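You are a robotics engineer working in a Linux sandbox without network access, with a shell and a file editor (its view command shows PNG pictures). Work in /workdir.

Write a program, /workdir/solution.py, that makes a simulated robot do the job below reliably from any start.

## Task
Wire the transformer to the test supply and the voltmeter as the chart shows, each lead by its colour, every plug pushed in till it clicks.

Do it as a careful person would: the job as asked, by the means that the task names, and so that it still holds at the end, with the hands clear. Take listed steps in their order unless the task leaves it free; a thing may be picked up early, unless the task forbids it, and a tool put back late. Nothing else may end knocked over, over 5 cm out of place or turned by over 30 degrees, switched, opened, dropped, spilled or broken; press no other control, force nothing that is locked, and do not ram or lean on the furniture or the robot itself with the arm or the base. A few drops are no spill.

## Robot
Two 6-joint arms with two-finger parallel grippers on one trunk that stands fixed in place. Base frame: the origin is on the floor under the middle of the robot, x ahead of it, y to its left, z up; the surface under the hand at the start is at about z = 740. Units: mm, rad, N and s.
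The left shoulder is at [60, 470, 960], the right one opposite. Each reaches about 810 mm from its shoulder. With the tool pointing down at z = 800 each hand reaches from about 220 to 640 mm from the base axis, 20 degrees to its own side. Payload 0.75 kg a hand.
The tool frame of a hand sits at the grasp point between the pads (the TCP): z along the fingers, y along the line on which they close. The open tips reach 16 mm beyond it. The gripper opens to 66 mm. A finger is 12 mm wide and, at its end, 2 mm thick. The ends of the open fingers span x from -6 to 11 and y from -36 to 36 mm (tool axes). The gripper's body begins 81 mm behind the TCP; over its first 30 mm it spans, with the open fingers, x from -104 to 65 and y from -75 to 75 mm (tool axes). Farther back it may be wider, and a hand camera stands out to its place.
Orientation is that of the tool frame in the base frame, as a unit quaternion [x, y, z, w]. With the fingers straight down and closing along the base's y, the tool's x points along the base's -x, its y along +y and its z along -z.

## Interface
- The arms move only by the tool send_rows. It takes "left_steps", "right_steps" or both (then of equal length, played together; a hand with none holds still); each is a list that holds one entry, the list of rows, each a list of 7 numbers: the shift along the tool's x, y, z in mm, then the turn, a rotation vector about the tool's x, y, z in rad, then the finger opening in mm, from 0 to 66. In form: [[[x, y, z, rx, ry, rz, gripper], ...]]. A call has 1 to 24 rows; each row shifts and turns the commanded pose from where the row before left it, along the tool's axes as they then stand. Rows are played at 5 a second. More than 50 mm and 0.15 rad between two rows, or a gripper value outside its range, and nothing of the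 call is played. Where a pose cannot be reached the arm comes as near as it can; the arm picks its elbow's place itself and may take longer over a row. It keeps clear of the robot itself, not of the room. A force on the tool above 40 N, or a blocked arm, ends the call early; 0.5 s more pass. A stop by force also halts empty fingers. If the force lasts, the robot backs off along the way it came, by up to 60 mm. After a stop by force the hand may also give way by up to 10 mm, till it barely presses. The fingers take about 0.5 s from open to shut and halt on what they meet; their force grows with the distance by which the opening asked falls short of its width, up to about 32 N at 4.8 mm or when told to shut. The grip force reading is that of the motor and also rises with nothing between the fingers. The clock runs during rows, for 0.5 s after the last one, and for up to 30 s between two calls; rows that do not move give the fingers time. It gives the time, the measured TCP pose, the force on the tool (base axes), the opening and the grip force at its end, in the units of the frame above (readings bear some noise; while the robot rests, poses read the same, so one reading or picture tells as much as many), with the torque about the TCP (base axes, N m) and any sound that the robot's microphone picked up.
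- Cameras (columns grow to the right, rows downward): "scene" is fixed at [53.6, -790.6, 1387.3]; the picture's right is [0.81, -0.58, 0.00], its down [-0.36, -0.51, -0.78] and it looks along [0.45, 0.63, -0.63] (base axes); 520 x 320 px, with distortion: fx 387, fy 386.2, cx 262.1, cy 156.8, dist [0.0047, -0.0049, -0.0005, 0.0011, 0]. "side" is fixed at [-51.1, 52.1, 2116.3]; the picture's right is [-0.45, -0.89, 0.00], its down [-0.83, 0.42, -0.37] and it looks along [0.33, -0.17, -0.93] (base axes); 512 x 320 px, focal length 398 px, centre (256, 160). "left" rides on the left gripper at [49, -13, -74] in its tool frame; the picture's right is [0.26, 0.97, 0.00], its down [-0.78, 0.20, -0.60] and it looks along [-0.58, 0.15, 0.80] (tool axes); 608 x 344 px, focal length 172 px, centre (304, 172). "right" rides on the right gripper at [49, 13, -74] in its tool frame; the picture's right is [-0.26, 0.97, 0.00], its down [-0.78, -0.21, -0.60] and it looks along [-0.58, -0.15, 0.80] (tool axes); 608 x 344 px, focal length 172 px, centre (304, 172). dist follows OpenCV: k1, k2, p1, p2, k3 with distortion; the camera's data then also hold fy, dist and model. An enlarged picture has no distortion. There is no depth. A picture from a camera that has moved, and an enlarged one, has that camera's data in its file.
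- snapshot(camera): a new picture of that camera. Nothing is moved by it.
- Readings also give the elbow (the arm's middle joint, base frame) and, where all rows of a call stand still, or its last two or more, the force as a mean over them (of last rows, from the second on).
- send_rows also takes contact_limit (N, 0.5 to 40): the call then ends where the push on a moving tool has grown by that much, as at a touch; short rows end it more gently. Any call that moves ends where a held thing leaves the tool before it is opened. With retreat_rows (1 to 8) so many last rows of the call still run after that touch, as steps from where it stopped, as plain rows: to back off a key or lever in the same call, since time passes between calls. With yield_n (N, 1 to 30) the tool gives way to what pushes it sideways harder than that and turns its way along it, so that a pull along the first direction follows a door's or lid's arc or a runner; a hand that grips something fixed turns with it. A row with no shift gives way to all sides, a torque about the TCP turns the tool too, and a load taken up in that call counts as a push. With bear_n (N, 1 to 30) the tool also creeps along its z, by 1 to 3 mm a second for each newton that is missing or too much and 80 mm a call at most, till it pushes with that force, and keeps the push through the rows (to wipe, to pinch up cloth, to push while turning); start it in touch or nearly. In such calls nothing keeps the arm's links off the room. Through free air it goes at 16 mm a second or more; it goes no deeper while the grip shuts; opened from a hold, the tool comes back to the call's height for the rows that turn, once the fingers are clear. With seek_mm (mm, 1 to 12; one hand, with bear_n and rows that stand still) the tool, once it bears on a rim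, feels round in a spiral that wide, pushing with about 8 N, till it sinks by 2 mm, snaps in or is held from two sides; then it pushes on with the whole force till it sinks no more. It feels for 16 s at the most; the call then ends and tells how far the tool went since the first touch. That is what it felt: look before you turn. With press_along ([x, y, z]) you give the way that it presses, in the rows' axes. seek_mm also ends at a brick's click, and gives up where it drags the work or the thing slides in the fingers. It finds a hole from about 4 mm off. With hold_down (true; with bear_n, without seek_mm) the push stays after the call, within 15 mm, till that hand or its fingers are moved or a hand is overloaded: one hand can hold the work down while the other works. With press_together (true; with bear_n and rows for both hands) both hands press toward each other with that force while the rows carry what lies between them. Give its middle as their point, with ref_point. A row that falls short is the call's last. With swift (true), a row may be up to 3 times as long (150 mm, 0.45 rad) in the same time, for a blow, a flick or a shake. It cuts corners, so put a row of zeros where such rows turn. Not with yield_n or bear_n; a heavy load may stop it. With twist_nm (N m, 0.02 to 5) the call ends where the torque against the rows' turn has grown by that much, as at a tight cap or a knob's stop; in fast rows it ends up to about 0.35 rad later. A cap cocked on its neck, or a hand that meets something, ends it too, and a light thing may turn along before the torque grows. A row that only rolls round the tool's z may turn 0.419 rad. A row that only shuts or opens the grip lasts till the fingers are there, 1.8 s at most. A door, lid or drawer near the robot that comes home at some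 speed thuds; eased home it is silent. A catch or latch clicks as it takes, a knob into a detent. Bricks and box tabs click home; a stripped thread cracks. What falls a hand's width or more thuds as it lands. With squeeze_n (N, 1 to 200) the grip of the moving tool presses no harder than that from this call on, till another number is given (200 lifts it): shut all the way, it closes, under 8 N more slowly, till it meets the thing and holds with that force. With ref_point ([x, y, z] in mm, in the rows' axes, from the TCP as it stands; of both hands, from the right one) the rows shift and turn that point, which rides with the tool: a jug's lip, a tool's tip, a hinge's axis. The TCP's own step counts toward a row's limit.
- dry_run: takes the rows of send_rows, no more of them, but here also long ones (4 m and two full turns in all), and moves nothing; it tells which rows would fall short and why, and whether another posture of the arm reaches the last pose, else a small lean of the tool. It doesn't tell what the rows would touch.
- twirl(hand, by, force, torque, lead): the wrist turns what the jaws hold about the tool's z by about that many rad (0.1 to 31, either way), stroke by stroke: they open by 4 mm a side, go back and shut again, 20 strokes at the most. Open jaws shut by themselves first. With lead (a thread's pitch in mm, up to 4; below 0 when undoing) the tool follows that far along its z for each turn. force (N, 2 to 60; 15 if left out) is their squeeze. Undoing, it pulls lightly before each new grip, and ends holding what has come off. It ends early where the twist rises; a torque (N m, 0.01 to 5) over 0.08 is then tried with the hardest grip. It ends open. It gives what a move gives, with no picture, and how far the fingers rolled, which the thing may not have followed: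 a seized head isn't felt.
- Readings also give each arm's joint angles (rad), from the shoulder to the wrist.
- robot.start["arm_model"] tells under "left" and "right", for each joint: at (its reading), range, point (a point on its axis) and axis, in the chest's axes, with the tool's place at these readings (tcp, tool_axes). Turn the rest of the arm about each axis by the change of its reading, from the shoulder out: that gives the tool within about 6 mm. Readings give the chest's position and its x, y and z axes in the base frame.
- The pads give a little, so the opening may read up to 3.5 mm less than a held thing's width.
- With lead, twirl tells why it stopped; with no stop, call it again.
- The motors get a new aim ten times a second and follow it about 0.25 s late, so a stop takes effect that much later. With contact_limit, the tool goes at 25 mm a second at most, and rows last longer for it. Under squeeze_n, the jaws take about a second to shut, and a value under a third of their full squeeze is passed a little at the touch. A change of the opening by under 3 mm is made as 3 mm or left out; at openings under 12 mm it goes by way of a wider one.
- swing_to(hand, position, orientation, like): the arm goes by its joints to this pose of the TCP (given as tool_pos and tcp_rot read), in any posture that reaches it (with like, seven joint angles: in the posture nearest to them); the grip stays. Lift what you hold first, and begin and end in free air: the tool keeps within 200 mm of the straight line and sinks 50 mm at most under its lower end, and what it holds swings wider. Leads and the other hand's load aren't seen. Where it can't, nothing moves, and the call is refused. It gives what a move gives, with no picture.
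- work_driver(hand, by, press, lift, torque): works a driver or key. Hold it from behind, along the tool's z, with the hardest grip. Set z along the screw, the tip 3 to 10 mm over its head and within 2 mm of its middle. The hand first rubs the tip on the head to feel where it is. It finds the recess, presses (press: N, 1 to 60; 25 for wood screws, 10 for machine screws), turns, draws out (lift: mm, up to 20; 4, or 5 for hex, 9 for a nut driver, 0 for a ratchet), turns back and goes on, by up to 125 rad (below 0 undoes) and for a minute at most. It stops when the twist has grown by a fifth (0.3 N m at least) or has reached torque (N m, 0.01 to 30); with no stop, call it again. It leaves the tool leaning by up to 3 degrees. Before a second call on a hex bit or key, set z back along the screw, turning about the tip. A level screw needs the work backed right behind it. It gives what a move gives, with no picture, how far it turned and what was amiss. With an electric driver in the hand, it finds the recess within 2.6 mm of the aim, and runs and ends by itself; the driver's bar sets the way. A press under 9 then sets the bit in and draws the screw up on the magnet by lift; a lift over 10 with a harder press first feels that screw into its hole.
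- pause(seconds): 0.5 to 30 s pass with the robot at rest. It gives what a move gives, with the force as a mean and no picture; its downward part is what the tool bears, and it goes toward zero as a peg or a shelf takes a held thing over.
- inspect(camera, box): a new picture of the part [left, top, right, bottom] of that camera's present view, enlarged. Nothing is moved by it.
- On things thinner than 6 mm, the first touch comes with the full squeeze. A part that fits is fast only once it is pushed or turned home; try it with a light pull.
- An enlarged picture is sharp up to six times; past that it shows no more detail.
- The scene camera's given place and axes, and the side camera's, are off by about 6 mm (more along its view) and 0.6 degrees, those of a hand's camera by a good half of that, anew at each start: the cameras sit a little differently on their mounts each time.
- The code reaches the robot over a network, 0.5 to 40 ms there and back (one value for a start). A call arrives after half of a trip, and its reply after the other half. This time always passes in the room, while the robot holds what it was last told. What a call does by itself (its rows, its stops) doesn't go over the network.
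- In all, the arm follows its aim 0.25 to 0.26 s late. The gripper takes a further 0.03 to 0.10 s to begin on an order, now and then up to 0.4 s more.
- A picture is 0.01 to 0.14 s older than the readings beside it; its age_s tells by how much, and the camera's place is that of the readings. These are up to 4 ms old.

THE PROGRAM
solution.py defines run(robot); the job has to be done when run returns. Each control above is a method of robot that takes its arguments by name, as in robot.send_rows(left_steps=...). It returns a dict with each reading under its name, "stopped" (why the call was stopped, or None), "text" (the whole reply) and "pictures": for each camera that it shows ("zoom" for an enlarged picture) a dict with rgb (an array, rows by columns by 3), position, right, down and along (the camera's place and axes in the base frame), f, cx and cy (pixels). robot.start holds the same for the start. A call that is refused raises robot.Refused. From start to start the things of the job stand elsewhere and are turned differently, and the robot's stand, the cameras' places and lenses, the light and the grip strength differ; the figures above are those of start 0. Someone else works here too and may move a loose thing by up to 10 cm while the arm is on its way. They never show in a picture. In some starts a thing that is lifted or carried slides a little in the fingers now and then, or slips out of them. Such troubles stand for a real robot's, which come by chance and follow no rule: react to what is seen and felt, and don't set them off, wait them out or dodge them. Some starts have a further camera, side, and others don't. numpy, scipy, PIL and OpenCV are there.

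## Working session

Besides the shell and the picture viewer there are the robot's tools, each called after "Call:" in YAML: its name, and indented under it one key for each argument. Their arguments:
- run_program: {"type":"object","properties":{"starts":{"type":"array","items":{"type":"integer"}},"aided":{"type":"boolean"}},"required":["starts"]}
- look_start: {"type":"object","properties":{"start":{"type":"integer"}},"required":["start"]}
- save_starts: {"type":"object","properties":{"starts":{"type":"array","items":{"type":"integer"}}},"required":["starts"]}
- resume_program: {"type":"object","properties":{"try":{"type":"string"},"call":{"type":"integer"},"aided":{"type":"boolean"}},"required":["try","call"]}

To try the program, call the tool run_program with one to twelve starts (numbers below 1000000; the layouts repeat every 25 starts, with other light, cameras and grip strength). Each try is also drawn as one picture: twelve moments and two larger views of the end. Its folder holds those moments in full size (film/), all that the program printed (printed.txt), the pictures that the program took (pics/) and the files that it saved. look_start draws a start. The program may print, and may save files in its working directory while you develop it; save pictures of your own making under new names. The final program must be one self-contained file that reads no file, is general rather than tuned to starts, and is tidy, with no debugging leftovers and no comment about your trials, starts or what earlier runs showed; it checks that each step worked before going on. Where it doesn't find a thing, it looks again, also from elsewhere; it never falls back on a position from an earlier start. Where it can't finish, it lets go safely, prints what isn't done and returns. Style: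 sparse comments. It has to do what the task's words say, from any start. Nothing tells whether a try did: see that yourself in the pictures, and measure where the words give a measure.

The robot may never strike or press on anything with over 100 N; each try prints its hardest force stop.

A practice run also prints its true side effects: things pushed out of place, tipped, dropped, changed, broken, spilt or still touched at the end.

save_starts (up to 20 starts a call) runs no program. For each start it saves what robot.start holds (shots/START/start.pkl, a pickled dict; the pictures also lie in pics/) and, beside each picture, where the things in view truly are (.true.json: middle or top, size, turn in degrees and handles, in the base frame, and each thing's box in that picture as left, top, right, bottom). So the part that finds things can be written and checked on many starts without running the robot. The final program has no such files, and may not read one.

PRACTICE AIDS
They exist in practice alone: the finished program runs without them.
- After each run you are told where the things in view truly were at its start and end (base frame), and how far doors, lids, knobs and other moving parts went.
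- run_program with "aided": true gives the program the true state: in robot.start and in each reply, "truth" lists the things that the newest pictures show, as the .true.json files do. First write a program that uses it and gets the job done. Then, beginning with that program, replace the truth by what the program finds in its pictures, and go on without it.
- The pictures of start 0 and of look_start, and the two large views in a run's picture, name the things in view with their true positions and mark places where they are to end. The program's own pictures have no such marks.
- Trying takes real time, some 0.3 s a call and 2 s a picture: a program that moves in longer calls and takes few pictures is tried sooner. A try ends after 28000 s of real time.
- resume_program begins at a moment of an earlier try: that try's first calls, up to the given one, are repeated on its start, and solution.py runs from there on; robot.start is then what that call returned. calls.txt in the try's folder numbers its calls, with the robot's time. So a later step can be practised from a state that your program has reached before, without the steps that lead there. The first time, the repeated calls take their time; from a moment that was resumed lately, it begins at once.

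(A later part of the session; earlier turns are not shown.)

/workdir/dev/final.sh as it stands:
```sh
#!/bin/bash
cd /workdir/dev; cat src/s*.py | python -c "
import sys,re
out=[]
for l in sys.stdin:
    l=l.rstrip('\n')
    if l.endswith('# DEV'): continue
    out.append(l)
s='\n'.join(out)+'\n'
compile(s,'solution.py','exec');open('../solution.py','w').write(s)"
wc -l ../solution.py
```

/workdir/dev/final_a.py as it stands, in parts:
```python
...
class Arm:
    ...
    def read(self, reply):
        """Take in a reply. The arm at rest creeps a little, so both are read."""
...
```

Call:
run_program:
  starts: [66601,66602,66603,66606,66608,66610,66612,66613,66614,66616,66617,66622]

```text
start 66601: the program ran to its end; ended at 726 s after 706 calls; force stops 0; side effects: none; picture: runs/054_start66601/film.png
truly, at the start (base frame, mm): brown lead middle [350.0, 126.0, 743.0]; brown plug middle [461.0, 143.0, 746.0], turned -100.0 degrees; brown plug middle [448.0, 72.0, 746.0], turned -100.0 degrees; blue lead middle [355.0, 242.0, 743.0]; blue plug middle [452.0, 298.0, 746.0], turned -79.0 degrees; blue plug middle [466.0, 227.0, 746.0], turned -79.0 degrees; green lead middle [293.0, -39.0, 743.0]; green plug middle [403.0, 20.0, 746.0], turned -71.0 degrees; green plug middle [392.0, -65.0, 746.0], turned -81.0 degrees; black lead middle [312.0, -355.0, 743.0]; black plug middle [395.0, -278.0, 746.0], turned -66.0 degrees; black plug middle [424.0, -344.0, 746.0], turned -66.0 degrees; red lead middle [309.0, -137.0, 743.0]; red plug middle [412.0, -109.0, 746.0], turned -94.0 degrees; red plug middle [418.0, -177.0, 746.0], turned -94.0 degrees; rewound transformer middle [587.0, -50.0, 792.0], turned -90.0 degrees
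truly, at the end (base frame, mm): brown lead middle [421.0, 87.0, 763.0]; brown plug middle [507.0, 203.0, 788.0], turned -89.0 degrees; brown plug middle [506.0, -30.0, 788.0], turned -91.0 degrees; blue lead middle [423.0, 86.0, 777.0]; blue plug middle [507.0, 6.0, 788.0], turned -91.0 degrees; blue plug middle [506.0, 165.0, 788.0], turned -89.0 degrees; green lead middle [416.0, 87.0, 767.0]; green plug middle [507.0, 42.0, 788.0], turned -91.0 degrees; green plug middle [506.0, 127.0, 788.0], turned -90.0 degrees; black lead middle [418.0, -155.0, 777.0]; black plug middle [506.0, -235.0, 788.0], turned -90.0 degrees; black plug middle [506.0, -77.0, 788.0], turned -88.0 degrees; red lead middle [421.0, -213.0, 770.0]; red plug middle [507.0, -275.0, 788.0], turned -90.0 degrees; red plug middle [507.0, -148.0, 788.0], turned -89.0 degrees

start 66602: the program ran to its end; ended at 658 s after 634 calls; force stops 0; side effects: none; picture: runs/054_start66602/film.png
truly, at the start (base frame, mm): brown lead middle [354.0, 143.0, 743.0]; brown plug middle [468.0, 144.0, 746.0], turned -111.0 degrees; brown plug middle [442.0, 77.0, 746.0], turned -111.0 degrees; blue lead middle [282.0, 248.0, 743.0]; blue plug middle [394.0, 257.0, 746.0], turned -105.0 degrees; blue plug middle [376.0, 187.0, 746.0], turned -105.0 degrees; green lead middle [306.0, -36.0, 743.0]; green plug middle [417.0, -19.0, 746.0], turned -100.0 degrees; green plug middle [405.0, -90.0, 746.0], turned -100.0 degrees; black lead middle [282.0, -261.0, 744.0]; black plug middle [395.0, -262.0, 747.0], turned -111.0 degrees; black plug middle [368.0, -337.0, 746.0], turned -112.0 degrees; red lead middle [304.0, -199.0, 744.0]; red plug middle [396.0, -136.0, 746.0], turned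 -74.0 degrees; red plug middle [416.0, -205.0, 746.0], turned -75.0 degrees; rewound transformer middle [587.0, -50.0, 792.0], turned -90.0 degrees
truly, at the end (base frame, mm): brown lead middle [421.0, 85.0, 764.0]; brown plug middle [507.0, 203.0, 788.0], turned -89.0 degrees; brown plug middle [506.0, -30.0, 788.0], turned -91.0 degrees; blue lead middle [425.0, 84.0, 774.0]; blue plug middle [506.0, 6.0, 788.0], turned -91.0 degrees; blue plug middle [506.0, 165.0, 788.0], turned -89.0 degrees; green lead middle [416.0, 91.0, 768.0]; green plug middle [506.0, 42.0, 788.0], turned -91.0 degrees; green plug middle [506.0, 127.0, 788.0], turned -90.0 degrees; black lead middle [423.0, -151.0, 774.0]; black plug middle [507.0, -235.0, 788.0], turned -91.0 degrees; black plug middle [506.0, -76.0, 788.0], turned -90.0 degrees; red lead middle [406.0, -211.0, 765.0]; red plug middle [507.0, -148.0, 788.0], turned -90.0 degrees; red plug middle [507.0, -275.0, 788.0], turned -90.0 degrees

start 66603: the program ran to its end; ended at 664 s after 670 calls; force stops 0; side effects: none; picture: runs/054_start66603/film.png
truly, at the start (base frame, mm): brown lead middle [275.0, 200.0, 743.0]; brown plug middle [382.0, 232.0, 746.0], turned -92.0 degrees; brown plug middle [380.0, 160.0, 746.0], turned -92.0 degrees; blue lead middle [285.0, 336.0, 743.0]; blue plug middle [397.0, 344.0, 746.0], turned -105.0 degrees; blue plug middle [379.0, 274.0, 746.0], turned -105.0 degrees; green lead middle [332.0, 55.0, 743.0]; green plug middle [443.0, 72.0, 746.0], turned -100.0 degrees; green plug middle [431.0, 2.0, 746.0], turned -100.0 degrees; black lead middle [362.0, -200.0, 743.0]; black plug middle [472.0, -178.0, 746.0], turned -97.0 degrees; black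 plug middle [462.0, -249.0, 746.0], turned -97.0 degrees; red lead middle [315.0, -75.0, 743.0]; red plug middle [423.0, -48.0, 746.0], turned -95.0 degrees; red plug middle [418.0, -120.0, 746.0], turned -95.0 degrees; rewound transformer middle [587.0, 50.0, 792.0], turned -90.0 degrees
truly, at the end (base frame, mm): brown lead middle [422.0, 188.0, 763.0]; brown plug middle [507.0, 303.0, 788.0], turned -89.0 degrees; brown plug middle [507.0, 70.0, 788.0], turned -91.0 degrees; blue lead middle [419.0, 187.0, 780.0]; blue plug middle [507.0, 106.0, 788.0], turned -91.0 degrees; blue plug middle [507.0, 265.0, 788.0], turned -89.0 degrees; green lead middle [416.0, 190.0, 767.0]; green plug middle [506.0, 142.0, 788.0], turned -91.0 degrees; green plug middle [506.0, 227.0, 788.0], turned -89.0 degrees; black lead middle [426.0, -57.0, 773.0]; black plug middle [506.0, -135.0, 788.0], turned -91.0 degrees; black plug middle [507.0, 24.0, 788.0], turned -89.0 degrees; red lead middle [408.0, -104.0, 763.0]; red plug middle [506.0, -48.0, 788.0], turned -90.0 degrees; red plug middle [507.0, -175.0, 788.0], turned -90.0 degrees

start 66606: the program ran to its end; ended at 661 s after 675 calls; force stops 0; side effects: none; picture: runs/054_start66606/film.png
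truly, at the start (base frame, mm): brown lead middle [304.0, 208.0, 743.0]; brown plug middle [416.0, 205.0, 746.0], turned -110.0 degrees; brown plug middle [391.0, 137.0, 746.0], turned -110.0 degrees; blue lead middle [360.0, 297.0, 743.0]; blue plug middle [460.0, 347.0, 746.0], turned -82.0 degrees; blue plug middle [470.0, 276.0, 746.0], turned -82.0 degrees; green lead middle [344.0, 31.0, 743.0]; green plug middle [453.0, 58.0, 746.0], turned -95.0 degrees; green plug middle [447.0, -13.0, 746.0], turned -95.0 degrees; black lead middle [245.0, -183.0, 743.0]; black plug middle [356.0, -167.0, 747.0], turned -103.0 degrees; black plug middle [341.0, -240.0, 746.0], turned -101.0 degrees; red lead middle [348.0, -139.0, 743.0]; red plug middle [429.0, -62.0, 746.0], turned -65.0 degrees; red plug middle [459.0, -128.0, 746.0], turned -65.0 degrees; rewound transformer middle [587.0, 50.0, 792.0], turned -90.0 degrees
truly, at the end (base frame, mm): brown lead middle [420.0, 188.0, 764.0]; brown plug middle [507.0, 303.0, 788.0], turned -89.0 degrees; brown plug middle [506.0, 70.0, 788.0], turned -91.0 degrees; blue lead middle [429.0, 190.0, 769.0]; blue plug middle [507.0, 106.0, 788.0], turned -91.0 degrees; blue plug middle [507.0, 265.0, 788.0], turned -89.0 degrees; green lead middle [415.0, 185.0, 773.0]; green plug middle [507.0, 142.0, 788.0], turned -91.0 degrees; green plug middle [507.0, 227.0, 788.0], turned -90.0 degrees; black lead middle [421.0, -56.0, 783.0]; black plug middle [507.0, -135.0, 788.0], turned -91.0 degrees; black plug middle [507.0, 23.0, 788.0], turned -88.0 degrees; red lead middle [407.0, -110.0, 764.0]; red plug middle [507.0, -48.0, 788.0], turned -90.0 degrees; red plug middle [507.0, -175.0, 788.0], turned -90.0 degrees

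start 66608: the program ran to its end; ended at 642 s after 654 calls; force stops 0; side effects: none; picture: runs/054_start66608/film.png
truly, at the start (base frame, mm): brown lead middle [260.0, 89.0, 743.0]; brown plug middle [372.0, 85.0, 746.0], turned -111.0 degrees; brown plug middle [347.0, 18.0, 746.0], turned -111.0 degrees; blue lead middle [440.0, 421.0, 743.0]; blue plug middle [546.0, 384.0, 746.0], turned -128.0 degrees; blue plug middle [502.0, 328.0, 746.0], turned -128.0 degrees; green lead middle [369.0, 28.0, 743.0]; green plug middle [472.0, 82.0, 746.0], turned -88.0 degrees; green plug middle [474.0, 10.0, 746.0], turned -88.0 degrees; black lead middle [344.0, -317.0, 743.0]; black plug middle [416.0, -231.0, 746.0], turned -59.0 degrees; black plug middle [453.0, -292.0, 746.0], turned -59.0 degrees; red lead middle [281.0, -112.0, 743.0]; red plug middle [388.0, -78.0, 746.0], turned -91.0 degrees; red plug middle [386.0, -150.0, 746.0], turned -91.0 degrees; rewound transformer middle [587.0, 0.0, 792.0], turned -90.0 degrees
truly, at the end (base frame, mm): brown lead middle [423.0, 144.0, 762.0]; brown plug middle [507.0, 253.0, 788.0], turned -90.0 degrees; brown plug middle [507.0, 20.0, 788.0], turned -90.0 degrees; blue lead middle [419.0, 137.0, 779.0]; blue plug middle [507.0, 56.0, 788.0], turned -91.0 degrees; blue plug middle [507.0, 215.0, 788.0], turned -89.0 degrees; green lead middle [416.0, 138.0, 767.0]; green plug middle [506.0, 92.0, 788.0], turned -91.0 degrees; green plug middle [507.0, 177.0, 788.0], turned -90.0 degrees; black lead middle [420.0, -109.0, 782.0]; black plug middle [506.0, -185.0, 788.0], turned -91.0 degrees; black plug middle [507.0, -26.0, 788.0], turned -89.0 degrees; red lead middle [406.0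, -159.0, 765.0]; red plug middle [507.0, -98.0, 788.0], turned -90.0 degrees; red plug middle [506.0, -225.0, 788.0], turned -90.0 degrees

start 66610: the program ran to its end; ended at 664 s after 656 calls; force stops 0; side effects: none; picture: runs/054_start66610/film.png
truly, at the start (base frame, mm): brown lead middle [273.0, 26.0, 743.0]; brown plug middle [384.0, 37.0, 746.0], turned -103.0 degrees; brown plug middle [368.0, -33.0, 746.0], turned -103.0 degrees; blue lead middle [342.0, 193.0, 743.0]; blue plug middle [439.0, 249.0, 746.0], turned -78.0 degrees; blue plug middle [454.0, 179.0, 746.0], turned -78.0 degrees; green lead middle [336.0, -15.0, 744.0]; green plug middle [447.0, -26.0, 746.0], turned -114.0 degrees; green plug middle [417.0, -92.0, 746.0], turned -115.0 degrees; black lead middle [269.0, -365.0, 743.0]; black plug middle [349.0, -281.0, 746.0], turned -61.0 degrees; black plug middle [378.0, -350.0, 746.0], turned -63.0 degrees; red lead middle [367.0, -260.0, 743.0]; red plug middle [474.0, -225.0, 746.0], turned -91.0 degrees; red plug middle [473.0, -298.0, 746.0], turned -90.0 degrees; rewound transformer middle [587.0, -50.0, 792.0], turned -90.0 degrees
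truly, at the end (base frame, mm): brown lead middle [420.0, 88.0, 768.0]; brown plug middle [506.0, 203.0, 788.0], turned -89.0 degrees; brown plug middle [507.0, -30.0, 788.0], turned -90.0 degrees; blue lead middle [426.0, 81.0, 771.0]; blue plug middle [507.0, 6.0, 788.0], turned -91.0 degrees; blue plug middle [506.0, 165.0, 788.0], turned -90.0 degrees; green lead middle [418.0, 90.0, 766.0]; green plug middle [506.0, 42.0, 788.0], turned -91.0 degrees; green plug middle [507.0, 127.0, 788.0], turned -89.0 degrees; black lead middle [419.0, -158.0, 783.0]; black plug middle [507.0, -235.0, 788.0], turned -91.0 degrees; black plug middle [507.0, -76.0, 788.0], turned -90.0 degrees; red lead middle [406.0, -211.0, 764.0]; red plug middle [507.0, -148.0, 788.0], turned -90.0 degrees; red plug middle [507.0, -275.0, 788.0], turned -90.0 degrees

start 66612: the program ran to its end; ended at 657 s after 661 calls; force stops 0; side effects: none; picture: runs/054_start66612/film.png
truly, at the start (base frame, mm): brown lead middle [322.0, 218.0, 743.0]; brown plug middle [430.0, 188.0, 746.0], turned -124.0 degrees; brown plug middle [389.0, 129.0, 746.0], turned -124.0 degrees; blue lead middle [325.0, 412.0, 743.0]; blue plug middle [437.0, 408.0, 746.0], turned -110.0 degrees; blue plug middle [412.0, 341.0, 746.0], turned -110.0 degrees; green lead middle [309.0, -13.0, 743.0]; green plug middle [390.0, 64.0, 746.0], turned -65.0 degrees; green plug middle [420.0, -1.0, 746.0], turned -65.0 degrees; black lead middle [336.0, -225.0, 743.0]; black plug middle [446.0, -249.0, 746.0], turned -121.0 degrees; black plug middle [409.0, -310.0, 746.0], turned -121.0 degrees; red lead middle [355.0, -108.0, 743.0]; red plug middle [449.0, -48.0, 746.0], turned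 -76.0 degrees; red plug middle [467.0, -117.0, 746.0], turned -76.0 degrees; rewound transformer middle [587.0, 50.0, 792.0], turned -90.0 degrees
truly, at the end (base frame, mm): brown lead middle [421.0, 187.0, 763.0]; brown plug middle [507.0, 303.0, 788.0], turned -89.0 degrees; brown plug middle [507.0, 70.0, 788.0], turned -91.0 degrees; blue lead middle [428.0, 188.0, 769.0]; blue plug middle [507.0, 106.0, 788.0], turned -91.0 degrees; blue plug middle [507.0, 265.0, 788.0], turned -89.0 degrees; green lead middle [414.0, 186.0, 771.0]; green plug middle [506.0, 142.0, 788.0], turned -91.0 degrees; green plug middle [507.0, 226.0, 788.0], turned -89.0 degrees; black lead middle [421.0, -60.0, 781.0]; black plug middle [506.0, -135.0, 788.0], turned -91.0 degrees; black plug middle [506.0, 23.0, 788.0], turned -89.0 degrees; red lead middle [406.0, -109.0, 765.0]; red plug middle [507.0, -48.0, 788.0], turned -90.0 degrees; red plug middle [506.0, -175.0, 788.0], turned -90.0 degrees

start 66613: the program ran to its end; ended at 646 s after 636 calls; force stops 0; side effects: none; picture: runs/054_start66613/film.png
truly, at the start (base frame, mm): brown lead middle [350.0, 30.0, 743.0]; brown plug middle [444.0, 91.0, 746.0], turned -76.0 degrees; brown plug middle [461.0, 21.0, 746.0], turned -76.0 degrees; blue lead middle [353.0, 159.0, 743.0]; blue plug middle [443.0, 227.0, 746.0], turned -72.0 degrees; blue plug middle [465.0, 158.0, 746.0], turned -72.0 degrees; green lead middle [326.0, -130.0, 743.0]; green plug middle [423.0, -74.0, 746.0], turned -79.0 degrees; green plug middle [437.0, -145.0, 746.0], turned -79.0 degrees; black lead middle [392.0, -495.0, 743.0]; black plug middle [466.0, -410.0, 746.0], turned -60.0 degrees; black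 plug middle [502.0, -472.0, 746.0], turned -60.0 degrees; red lead middle [319.0, -250.0, 743.0]; red plug middle [428.0, -222.0, 746.0], turned -94.0 degrees; red plug middle [422.0, -294.0, 746.0], turned -94.0 degrees; rewound transformer middle [587.0, -100.0, 792.0], turned -90.0 degrees
truly, at the end (base frame, mm): brown lead middle [424.0, 32.0, 760.0]; brown plug middle [506.0, 153.0, 788.0], turned -90.0 degrees; brown plug middle [507.0, -80.0, 788.0], turned -90.0 degrees; blue lead middle [424.0, 40.0, 774.0]; blue plug middle [507.0, -44.0, 788.0], turned -91.0 degrees; blue plug middle [507.0, 115.0, 788.0], turned -89.0 degrees; green lead middle [420.0, 47.0, 765.0]; green plug middle [506.0, -8.0, 788.0], turned -90.0 degrees; green plug middle [507.0, 77.0, 788.0], turned -89.0 degrees; black lead middle [419.0, -208.0, 782.0]; black plug middle [507.0, -285.0, 788.0], turned -91.0 degrees; black plug middle [507.0, -126.0, 788.0], turned -90.0 degrees; red lead middle [406.0, -261.0, 764.0]; red plug middle [507.0, -198.0, 788.0], turned -90.0 degrees; red plug middle [507.0, -325.0, 788.0], turned -90.0 degrees

start 66614: the program ran to its end; ended at 663 s after 642 calls; force stops 0; side effects: none; picture: runs/054_start66614/film.png
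truly, at the start (base frame, mm): brown lead middle [258.0, 4.0, 744.0]; brown plug middle [362.0, 47.0, 747.0], turned -87.0 degrees; brown plug middle [365.0, -27.0, 746.0], turned -87.0 degrees; blue lead middle [341.0, 257.0, 743.0]; blue plug middle [449.0, 289.0, 746.0], turned -92.0 degrees; blue plug middle [446.0, 217.0, 746.0], turned -92.0 degrees; green lead middle [337.0, 69.0, 743.0]; green plug middle [446.0, 98.0, 746.0], turned -94.0 degrees; green plug middle [440.0, 26.0, 746.0], turned -94.0 degrees; black lead middle [308.0, -342.0, 743.0]; black plug middle [408.0, -290.0, 746.0], turned -81.0 degrees; black plug middle [418.0, -361.0, 746.0], turned -81.0 degrees; red lead middle [282.0, -190.0, 743.0]; red plug middle [383.0, -142.0, 746.0], turned -83.0 degrees; red plug middle [392.0, -213.0, 746.0], turned -83.0 degrees; rewound transformer middle [587.0, -50.0, 792.0], turned -90.0 degrees
truly, at the end (base frame, mm): brown lead middle [418.0, 87.0, 771.0]; brown plug middle [506.0, 203.0, 788.0], turned -89.0 degrees; brown plug middle [507.0, -30.0, 788.0], turned -91.0 degrees; blue lead middle [424.0, 89.0, 778.0]; blue plug middle [507.0, 6.0, 788.0], turned -91.0 degrees; blue plug middle [507.0, 165.0, 788.0], turned -89.0 degrees; green lead middle [404.0, 84.0, 763.0]; green plug middle [507.0, 127.0, 788.0], turned -90.0 degrees; green plug middle [506.0, 42.0, 788.0], turned -90.0 degrees; black lead middle [419.0, -159.0, 783.0]; black plug middle [507.0, -235.0, 788.0], turned -91.0 degrees; black plug middle [507.0, -77.0, 788.0], turned -88.0 degrees; red lead middle [406.0, -210.0, 764.0]; red plug middle [507.0, -148.0, 788.0], turned -90.0 degrees; red plug middle [506.0, -275.0, 788.0], turned -90.0 degrees

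start 66616: the program ran to its end; ended at 697 s after 668 calls; force stops 0; side effects: none; picture: runs/054_start66616/film.png
truly, at the start (base frame, mm): brown lead middle [323.0, -24.0, 743.0]; brown plug middle [407.0, 50.0, 746.0], turned -68.0 degrees; brown plug middle [435.0, -17.0, 746.0], turned -68.0 degrees; blue lead middle [246.0, 164.0, 743.0]; blue plug middle [355.0, 190.0, 746.0], turned -95.0 degrees; blue plug middle [348.0, 118.0, 746.0], turned -95.0 degrees; green lead middle [304.0, -132.0, 743.0]; green plug middle [393.0, -65.0, 746.0], turned -70.0 degrees; green plug middle [417.0, -132.0, 746.0], turned -74.0 degrees; black lead middle [283.0, -353.0, 743.0]; black plug middle [395.0, -359.0, 746.0], turned -112.0 degrees; black plug middle [368.0, -426.0, 746.0], turned -112.0 degrees; red lead middle [355.0, -229.0, 743.0]; red plug middle [468.0, -232.0, 746.0], turned -111.0 degrees; red plug middle [442.0, -299.0, 746.0], turned -111.0 degrees; rewound transformer middle [587.0, -100.0, 792.0], turned -90.0 degrees
truly, at the end (base frame, mm): brown lead middle [421.0, 36.0, 765.0]; brown plug middle [507.0, 153.0, 788.0], turned -89.0 degrees; brown plug middle [508.0, -80.0, 788.0], turned -91.0 degrees; blue lead middle [408.0, 35.0, 767.0]; blue plug middle [507.0, 115.0, 788.0], turned -90.0 degrees; blue plug middle [507.0, -44.0, 788.0], turned -91.0 degrees; green lead middle [418.0, 43.0, 768.0]; green plug middle [507.0, -8.0, 788.0], turned -90.0 degrees; green plug middle [507.0, 77.0, 788.0], turned -89.0 degrees; black lead middle [418.0, -208.0, 784.0]; black plug middle [506.0, -285.0, 788.0], turned -91.0 degrees; black plug middle [506.0, -126.0, 788.0], turned -89.0 degrees; red lead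 middle [406.0, -261.0, 765.0]; red plug middle [507.0, -198.0, 788.0], turned -90.0 degrees; red plug middle [507.0, -325.0, 788.0], turned -90.0 degrees

start 66617: the program ran to its end; ended at 639 s after 634 calls; force stops 0; side effects: none; picture: runs/054_start66617/film.png
truly, at the start (base frame, mm): brown lead middle [346.0, 212.0, 743.0]; brown plug middle [458.0, 225.0, 746.0], turned -102.0 degrees; brown plug middle [442.0, 154.0, 746.0], turned -102.0 degrees; blue lead middle [288.0, 305.0, 743.0]; blue plug middle [388.0, 356.0, 746.0], turned -82.0 degrees; blue plug middle [398.0, 285.0, 746.0], turned -82.0 degrees; green lead middle [319.0, 1.0, 743.0]; green plug middle [417.0, 56.0, 746.0], turned -79.0 degrees; green plug middle [430.0, -14.0, 746.0], turned -79.0 degrees; black lead middle [360.0, -306.0, 743.0]; black plug middle [459.0, -253.0, 746.0], turned -81.0 degrees; black plug middle [470.0, -325.0, 746.0], turned -81.0 degrees; red lead middle [339.0, -148.0, 743.0]; red plug middle [418.0, -68.0, 746.0], turned -63.0 degrees; red plug middle [450.0, -132.0, 746.0], turned -63.0 degrees; rewound transformer middle [587.0, 50.0, 792.0], turned -90.0 degrees
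truly, at the end (base frame, mm): brown lead middle [421.0, 187.0, 763.0]; brown plug middle [507.0, 303.0, 788.0], turned -89.0 degrees; brown plug middle [506.0, 70.0, 788.0], turned -91.0 degrees; blue lead middle [429.0, 189.0, 770.0]; blue plug middle [507.0, 106.0, 788.0], turned -91.0 degrees; blue plug middle [507.0, 265.0, 788.0], turned -89.0 degrees; green lead middle [414.0, 186.0, 773.0]; green plug middle [507.0, 142.0, 788.0], turned -91.0 degrees; green plug middle [506.0, 227.0, 788.0], turned -89.0 degrees; black lead middle [422.0, -60.0, 781.0]; black plug middle [506.0, -135.0, 788.0], turned -91.0 degrees; black plug middle [507.0, 23.0, 788.0], turned -88.0 degrees; red lead middle [406.0, -108.0, 765.0]; red plug middle [507.0, -48.0, 788.0], turned -90.0 degrees; red plug middle [506.0, -175.0, 788.0], turned -90.0 degrees

start 66622: the program ran to its end; ended at 639 s after 659 calls; force stops 0; side effects: none; picture: runs/054_start66622/film.png
truly, at the start (base frame, mm): brown lead middle [317.0, 188.0, 743.0]; brown plug middle [405.0, 252.0, 746.0], turned -72.0 degrees; brown plug middle [431.0, 190.0, 746.0], turned -75.0 degrees; blue lead middle [366.0, 458.0, 743.0]; blue plug middle [474.0, 427.0, 746.0], turned -124.0 degrees; blue plug middle [433.0, 368.0, 746.0], turned -124.0 degrees; green lead middle [252.0, 95.0, 743.0]; green plug middle [364.0, 87.0, 746.0], turned -111.0 degrees; green plug middle [337.0, 24.0, 746.0], turned -111.0 degrees; black lead middle [337.0, -269.0, 743.0]; black plug middle [449.0, -257.0, 746.0], turned -103.0 degrees; black plug middle [433.0, -327.0, 746.0], turned -103.0 degrees; red lead middle [270.0, -35.0, 743.0]; red plug middle [381.0, -26.0, 746.0], turned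 -104.0 degrees; red plug middle [364.0, -96.0, 746.0], turned -104.0 degrees; rewound transformer middle [537.0, 50.0, 792.0], turned -90.0 degrees
truly, at the end (base frame, mm): brown lead middle [371.0, 187.0, 763.0]; brown plug middle [457.0, 303.0, 788.0], turned -89.0 degrees; brown plug middle [456.0, 70.0, 788.0], turned -91.0 degrees; blue lead middle [369.0, 187.0, 780.0]; blue plug middle [457.0, 106.0, 788.0], turned -90.0 degrees; blue plug middle [457.0, 265.0, 788.0], turned -89.0 degrees; green lead middle [366.0, 189.0, 768.0]; green plug middle [456.0, 142.0, 788.0], turned -91.0 degrees; green plug middle [457.0, 227.0, 788.0], turned -90.0 degrees; black lead middle [371.0, -58.0, 781.0]; black plug middle [457.0, -135.0, 788.0], turned -91.0 degrees; black plug middle [457.0, 24.0, 788.0], turned -90.0 degrees; red lead middle [357.0, -110.0, 764.0]; red plug middle [458.0, -48.0, 788.0], turned -90.0 degrees; red plug middle [457.0, -175.0, 788.0], turned -90.0 degrees
```

```bash
cd /workdir; cp dev/final_a.py solution.py; cd dev; ./t.sh $(ls ../runs | grep ^054)
```

```text
== 054_start66601
green [-122. 72. 7.] -161 c1.0 -> transformer earth None t 166.3 261
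 relocate 11.4 left 15 35 True -8 [-126.34 70.3 6.97] -161 -> [-50. 120. 6.47] 272
setback: the green plug is not where it was
 at 277
green [-120. 74. 9.] 18 c0.0 -> transformer earth (left, 30, -8) t 204.6 308
 relocate 4.1 left 15 0 True -69.3 [-173.57 58.45 9.2 ] 8 -> [-50. 120. 6.47] 319
black [ -92. -284. 7.] -29 c0.0 -> secondary 0 (right, 30, 0) t 646.8 968
done: all ten plugs clicked home
time 726.3 719.2
 n 19 16 23 17 20 21 24 14 20 26 F 24 27 29 26 19 23 27 17 24 35
== 054_start66602
black [-157. -292. 6.] -61 c0.0 -> secondary 0 (right, 30, 0) t 582.5 887
done: all ten plugs clicked home
time 658.1 650.6
 n 23 17 22 25 24 18 21 20 20 19 F 28 29 27 30 32 29 26 21 19 23
== 054_start66603
black [ -57. -296. 6.] -16 c0.0 -> secondary 0 (right, 30, 0) t 589.8 927
done: all ten plugs clicked home
time 663.8 653.1
 n 21 18 22 19 21 22 20 22 21 19 F 28 22 26 20 19 27 31 27 21 33
== 054_start66606
green [-73. -54. 8.] -35 c0.0 -> supply earth (left, 30, 0) t 334.1 533
 push True @605 n18 last 9:15.1,0.4,0.3,10 maxF 17 
 transformer at [ 0.02 -0.09 0. ] 0.0
black [-165. -291. 6.] -64 c0.0 -> secondary 0 (right, 30, 0) t 580.3 924
done: all ten plugs clicked home
time 661.4 650.8
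 n 23 20 21 14 26 18 22 21 21 24 F 24 22 21 21 25 17 29 22 30 28
== 054_start66608
brown [-148. 89. 7.] -24 c0.0 -> supply L (left, 25, 0) t 107.1 168
setback: the fingers shut to 5.8 mm, not on the brown lead
 at 181
black [ -59. -284. 7.] -16 c0.0 -> secondary 0 (right, 30, 0) t 567.6 890
done: all ten plugs clicked home
time 641.6 630.6
 n 18 19 19 23 16 13 19 19 17 18 F 24 22 28 31 21 24 27 31 20 32
== 054_start66610
blue [-67. 232. 6.] 12 c1.0 -> supply N (left, 30, 0) t 302.2 452
 push True @560 n37 last 32:17.8,1.4,0.4,27 maxF 33 
 transformer at [ 0.13 -0.69 0. ] 0.0
black [-115. -302. 7.] -43 c0.0 -> secondary 0 (right, 30, 0) t 587.6 913
done: all ten plugs clicked home
time 663.6 656.5
 n 25 20 18 21 37 24 16 18 17 19 F 30 23 23 20 33 23 27 23 16 27
== 054_start66612
black [-106. -350. 7.] -50 c0.0 -> secondary 0 (right, 30, 0) t 576.9 923
done: all ten plugs clicked home
time 656.7 646.1
 n 23 17 16 22 17 17 24 30 24 21 F 29 21 22 28 25 25 38 33 21 29
== 054_start66613
black [ -27. -349. 6.] -30 c0.0 -> secondary 0 (right, 30, 0) t 569.9 870
done: all ten plugs clicked home
time 645.6 637.6
 n 16 16 21 17 19 23 24 16 15 17 F 23 24 29 33 21 27 33 22 19 25
== 054_start66614
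black [ -97. -301. 6.] -35 c0.0 -> secondary 0 (right, 30, 0) t 580.9 877
done: all ten plugs clicked home
time 662.5 655.3
 n 14 22 18 22 16 23 23 15 26 25 F 28 22 21 25 20 36 24 19 21 24
== 054_start66616
blue [-173. 221. 7.] -4 c0.0 -> supply N None t 289.6 429
 relocate 3.8 left 15 0 True -18 [-177.8 221.32 7.17] -4 -> [-100. 340. 6.47] 438
blue [-144. 302. 7.] -47 c0.0 -> supply N (left, 30, -24) t 324.4 467
 arrive right False False [-3.9 -3.6 -5.9] [2.6 2.8 2.5] 0.7 491
black [-145. -317. 7.] -58 c0.0 -> secondary 0 (right, 30, 0) t 621.0 925
done: all ten plugs clicked home
time 696.6 688.6
 n 16 22 21 15 19 25 23 21 21 15 F 26 24 35 24 30 27 31 23 31 25
== 054_start66617
black [ -51. -358. 5.] -36 c0.0 -> secondary 0 (right, 30, 0) t 558.3 855
done: all ten plugs clicked home
time 639.1 628.3
 n 16 18 18 16 20 18 18 16 19 24 F 22 19 19 21 23 20 22 17 20 28
== 054_start66622
red [-106. -143. 8.] -15 c0.0 -> voltmeter V (right, 25, -24) t 406.1 643
 arrive left False False [-1.8 2.5 -5.2] [ 1.3 -3.5 2.9] 0.7 665
black [ -21. -304. 7.] -12 c0.0 -> voltmeter COM (right, 30, 0) t 514.6 821
 arrive left False False [ 0.6 -2.6 3.1] [0.3 3.1 2. ] 0.7 905
black [ -44. -354. 7.] -35 c0.0 -> secondary 0 (right, 30, 0) t 569.2 910
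done: all ten plugs clicked home
time 638.7 628.7
 n 18 20 19 19 18 19 17 22 21 15 F 20 19 22 16 20 24 18 32 27 26
```

```bash
cd /workdir/dev; ./final.sh; cd ..; diff dev/final_a.py solution.py; grep -n "print\|DEV\|open(" solution.py; awk 'length>120' solution.py; python -m pyflakes solution.py 2>&1 | head; python - <<'E'
import re
s=open('/workdir/solution.py').read()
for n in set(re.findall(r'def (\w+)',s)):
    if len(re.findall(r'\b'+n+r'\b',s))<2: print('unused',n)
E
```

```text
2027 ../solution.py
5a6
> import contextlib
381c382
<         self.score = self.fit = self.crowd = 0.
---
>         self.score = self.fit = self.crowd = self.slope = 0.
404a406,413
>     def propped(self, eye, slope):
>         """The plug that looks like this one from eye, but lies with its pin down by so many degrees."""
>         ends, rise = self.at(np.array([0, -BODY])), np.sin(np.radians(slope))
>         heights = max(FLAT, 1.7 + 12 * rise) + np.array([0, BODY * rise])
>         front, rear = ends + (eye - ends) * ((heights - ends[:, 2]) / (eye[2] - ends[:, 2]))[:, None]
>         A = rz(np.arctan2(*(front - rear)[1::-1])) @ ry(np.radians(slope))
>         return Plug(self.colour, (front + rear + BODY * A[:, 0]) / 2, A)
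> 
634a644,650
> def fit_propped(view, flat):
>     """The plug with its rear raised, as when its cord rides on another, if that fits as well as the flat one."""
>     plug = fit_plug(view, flat.propped(view.t, 20), [4, 5, 5, 2, 2, 1.5])
>     plug.slope = -np.degrees(np.arcsin(plug.axis[2]))
>     return plug if plug.slope > 14 and plug.fit > flat.fit - .08 and plug.plausible() else flat
> 
> 
698c714
<         self.aim, self.grip = self.q.copy(), 66.
---
>         self.aim, self.grip, self.adrift = self.q.copy(), 66., False
798c814,816
<             if self.reply['stopped'] or 'as far as the arm can' in self.reply['text']:
---
>             short = 'as far as the arm can' in self.reply['text']
>             self.adrift |= short or self.aim[4] * part[-1][4] < 0
>             if self.reply['stopped'] or short:
842c860,866
<         self.aim, self.way = q.copy(), np.zeros(6)
---
>         self.aim, self.way, self.adrift = q.copy(), np.zeros(6), False
> 
>     def restate(self):
>         """Give the aim anew where the arm may have dropped part of a row, as when its wrist passes straight."""
>         if self.adrift:
>             with contextlib.suppress(self.robot.Refused):
>                 self.swing(self.aim)
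1098,1099c1122,1125
<         R = hand_axes(self.tilt, plug.yaw + self.skew + (0 if self.forward else 180))
<         height = (0 if self.by_cord else 1.2) - (FINGER_TIP[:4] @ R[2]).min()
---
>         tilt, yaw = (self.tilt - plug.slope, 0) if self.forward else (self.tilt + plug.slope, 180)
>         R = hand_axes(tilt, plug.yaw + self.skew + yaw)
>         rise = max(0, plug.at(self.place)[2] - FLAT) if plug.slope else 0
>         height = (0 if self.by_cord else 1.2 + .6 * rise) - (FINGER_TIP[:4] @ R[2]).min()
1101c1127
<         pad = R @ (tip + way * (FLAT - height - R[2] @ tip) / (R[2] @ way))
---
>         pad = R @ (tip + way * (FLAT + rise - height - R[2] @ tip) / (R[2] @ way))
1151c1177
< TRIES = 12
---
> TRIES = 16
1231a1258
>                 arm.restate()
1347c1374
<         plug = fit_plug(view, guess, sigma)
---
>         plug = fit_plug(view, guess.propped(view.t, 0) if guess.slope else guess, sigma)
1350a1378,1379
>         if plug.score > .8 and self.missed(middle, 55):
>             plug = fit_propped(view, plug)
1473c1502
<     def missed(self, point):
---
>     def missed(self, point, within=14):
1475c1504
<         return sum(norm(point[:2] - miss[:2]) < 14 for miss in self.misses)
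---
>         return sum(norm(point[:2] - miss[:2]) < within for miss in self.misses)
1565,1567c1594,1597
<         for socket in self.seated.intersection(CHART[spot.colour]):
<             if norm(spot.at(place) - self.bench.seat(socket).at(-40)) > CORD + place + 15:
<                 return None
---
>         stretch = max((norm(spot.at(place) - self.bench.seat(socket).at(-40)) / (CORD + place + 40)
>                        for socket in self.seated.intersection(CHART[spot.colour])), default=0)
>         if stretch > .91:
>             return None
1573c1603
<                 return way[1] + .5 * k, way[0], (p, R)
---
>                 return way[1] + .5 * k + 5 * grasp.by_cord * ramp(stretch, .65, .9), way[0], (p, R)
1585a1616
>             price += 4 * (thing is not plug and plug.slope > 0)
1593a1625,1633
>     def swerving(self, plug, spot):
>         """The cost of moving a plug by its cord: it trails best straight back, and not across its twin."""
>         cost = abs((spot.p - plug.p) @ plug.A[:, 1]) / 60
>         for twin in self.loose[plug.colour]:
>             if twin is not plug:
>                 before, after = (np.array([plug.at(-40), spot.at(-30)]) - twin.p) @ twin.A[:, 1]
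>                 cost += 3 * ramp(np.sign(before) * after, 45, 15)
>         return cost
> 
1602a1643
>                 price += grasp.by_cord * self.swerving(plug, spot)
1650a1692
>             height += (k < 4) * plug.slope / 4
1660c1702,1703
<         self.held = Plug(plug.colour, np.r_[now.p[:2], FLAT], rz(np.radians(now.yaw))).into(*arm.pose())
---
>         A = rz(np.radians(now.yaw)) @ ry(np.radians(plug.slope))
>         self.held = Plug(plug.colour, np.r_[now.p[:2], plug.p[2] if plug.slope else FLAT], A).into(*arm.pose())
1997:            print('setback:', trouble)
2021:                print(f'not done: the {colour} plug is not seen to be home in {socket}')
2023:            print('done: all ten plugs clicked home')
python3.13: No module named pyflakes
unused run
```

```bash
cd /workdir; cp solution.py dev/final_b.py; md5sum solution.py
```

```text
f2cf744d194536a2ef5bb4cf3a0c0745  solution.py
```

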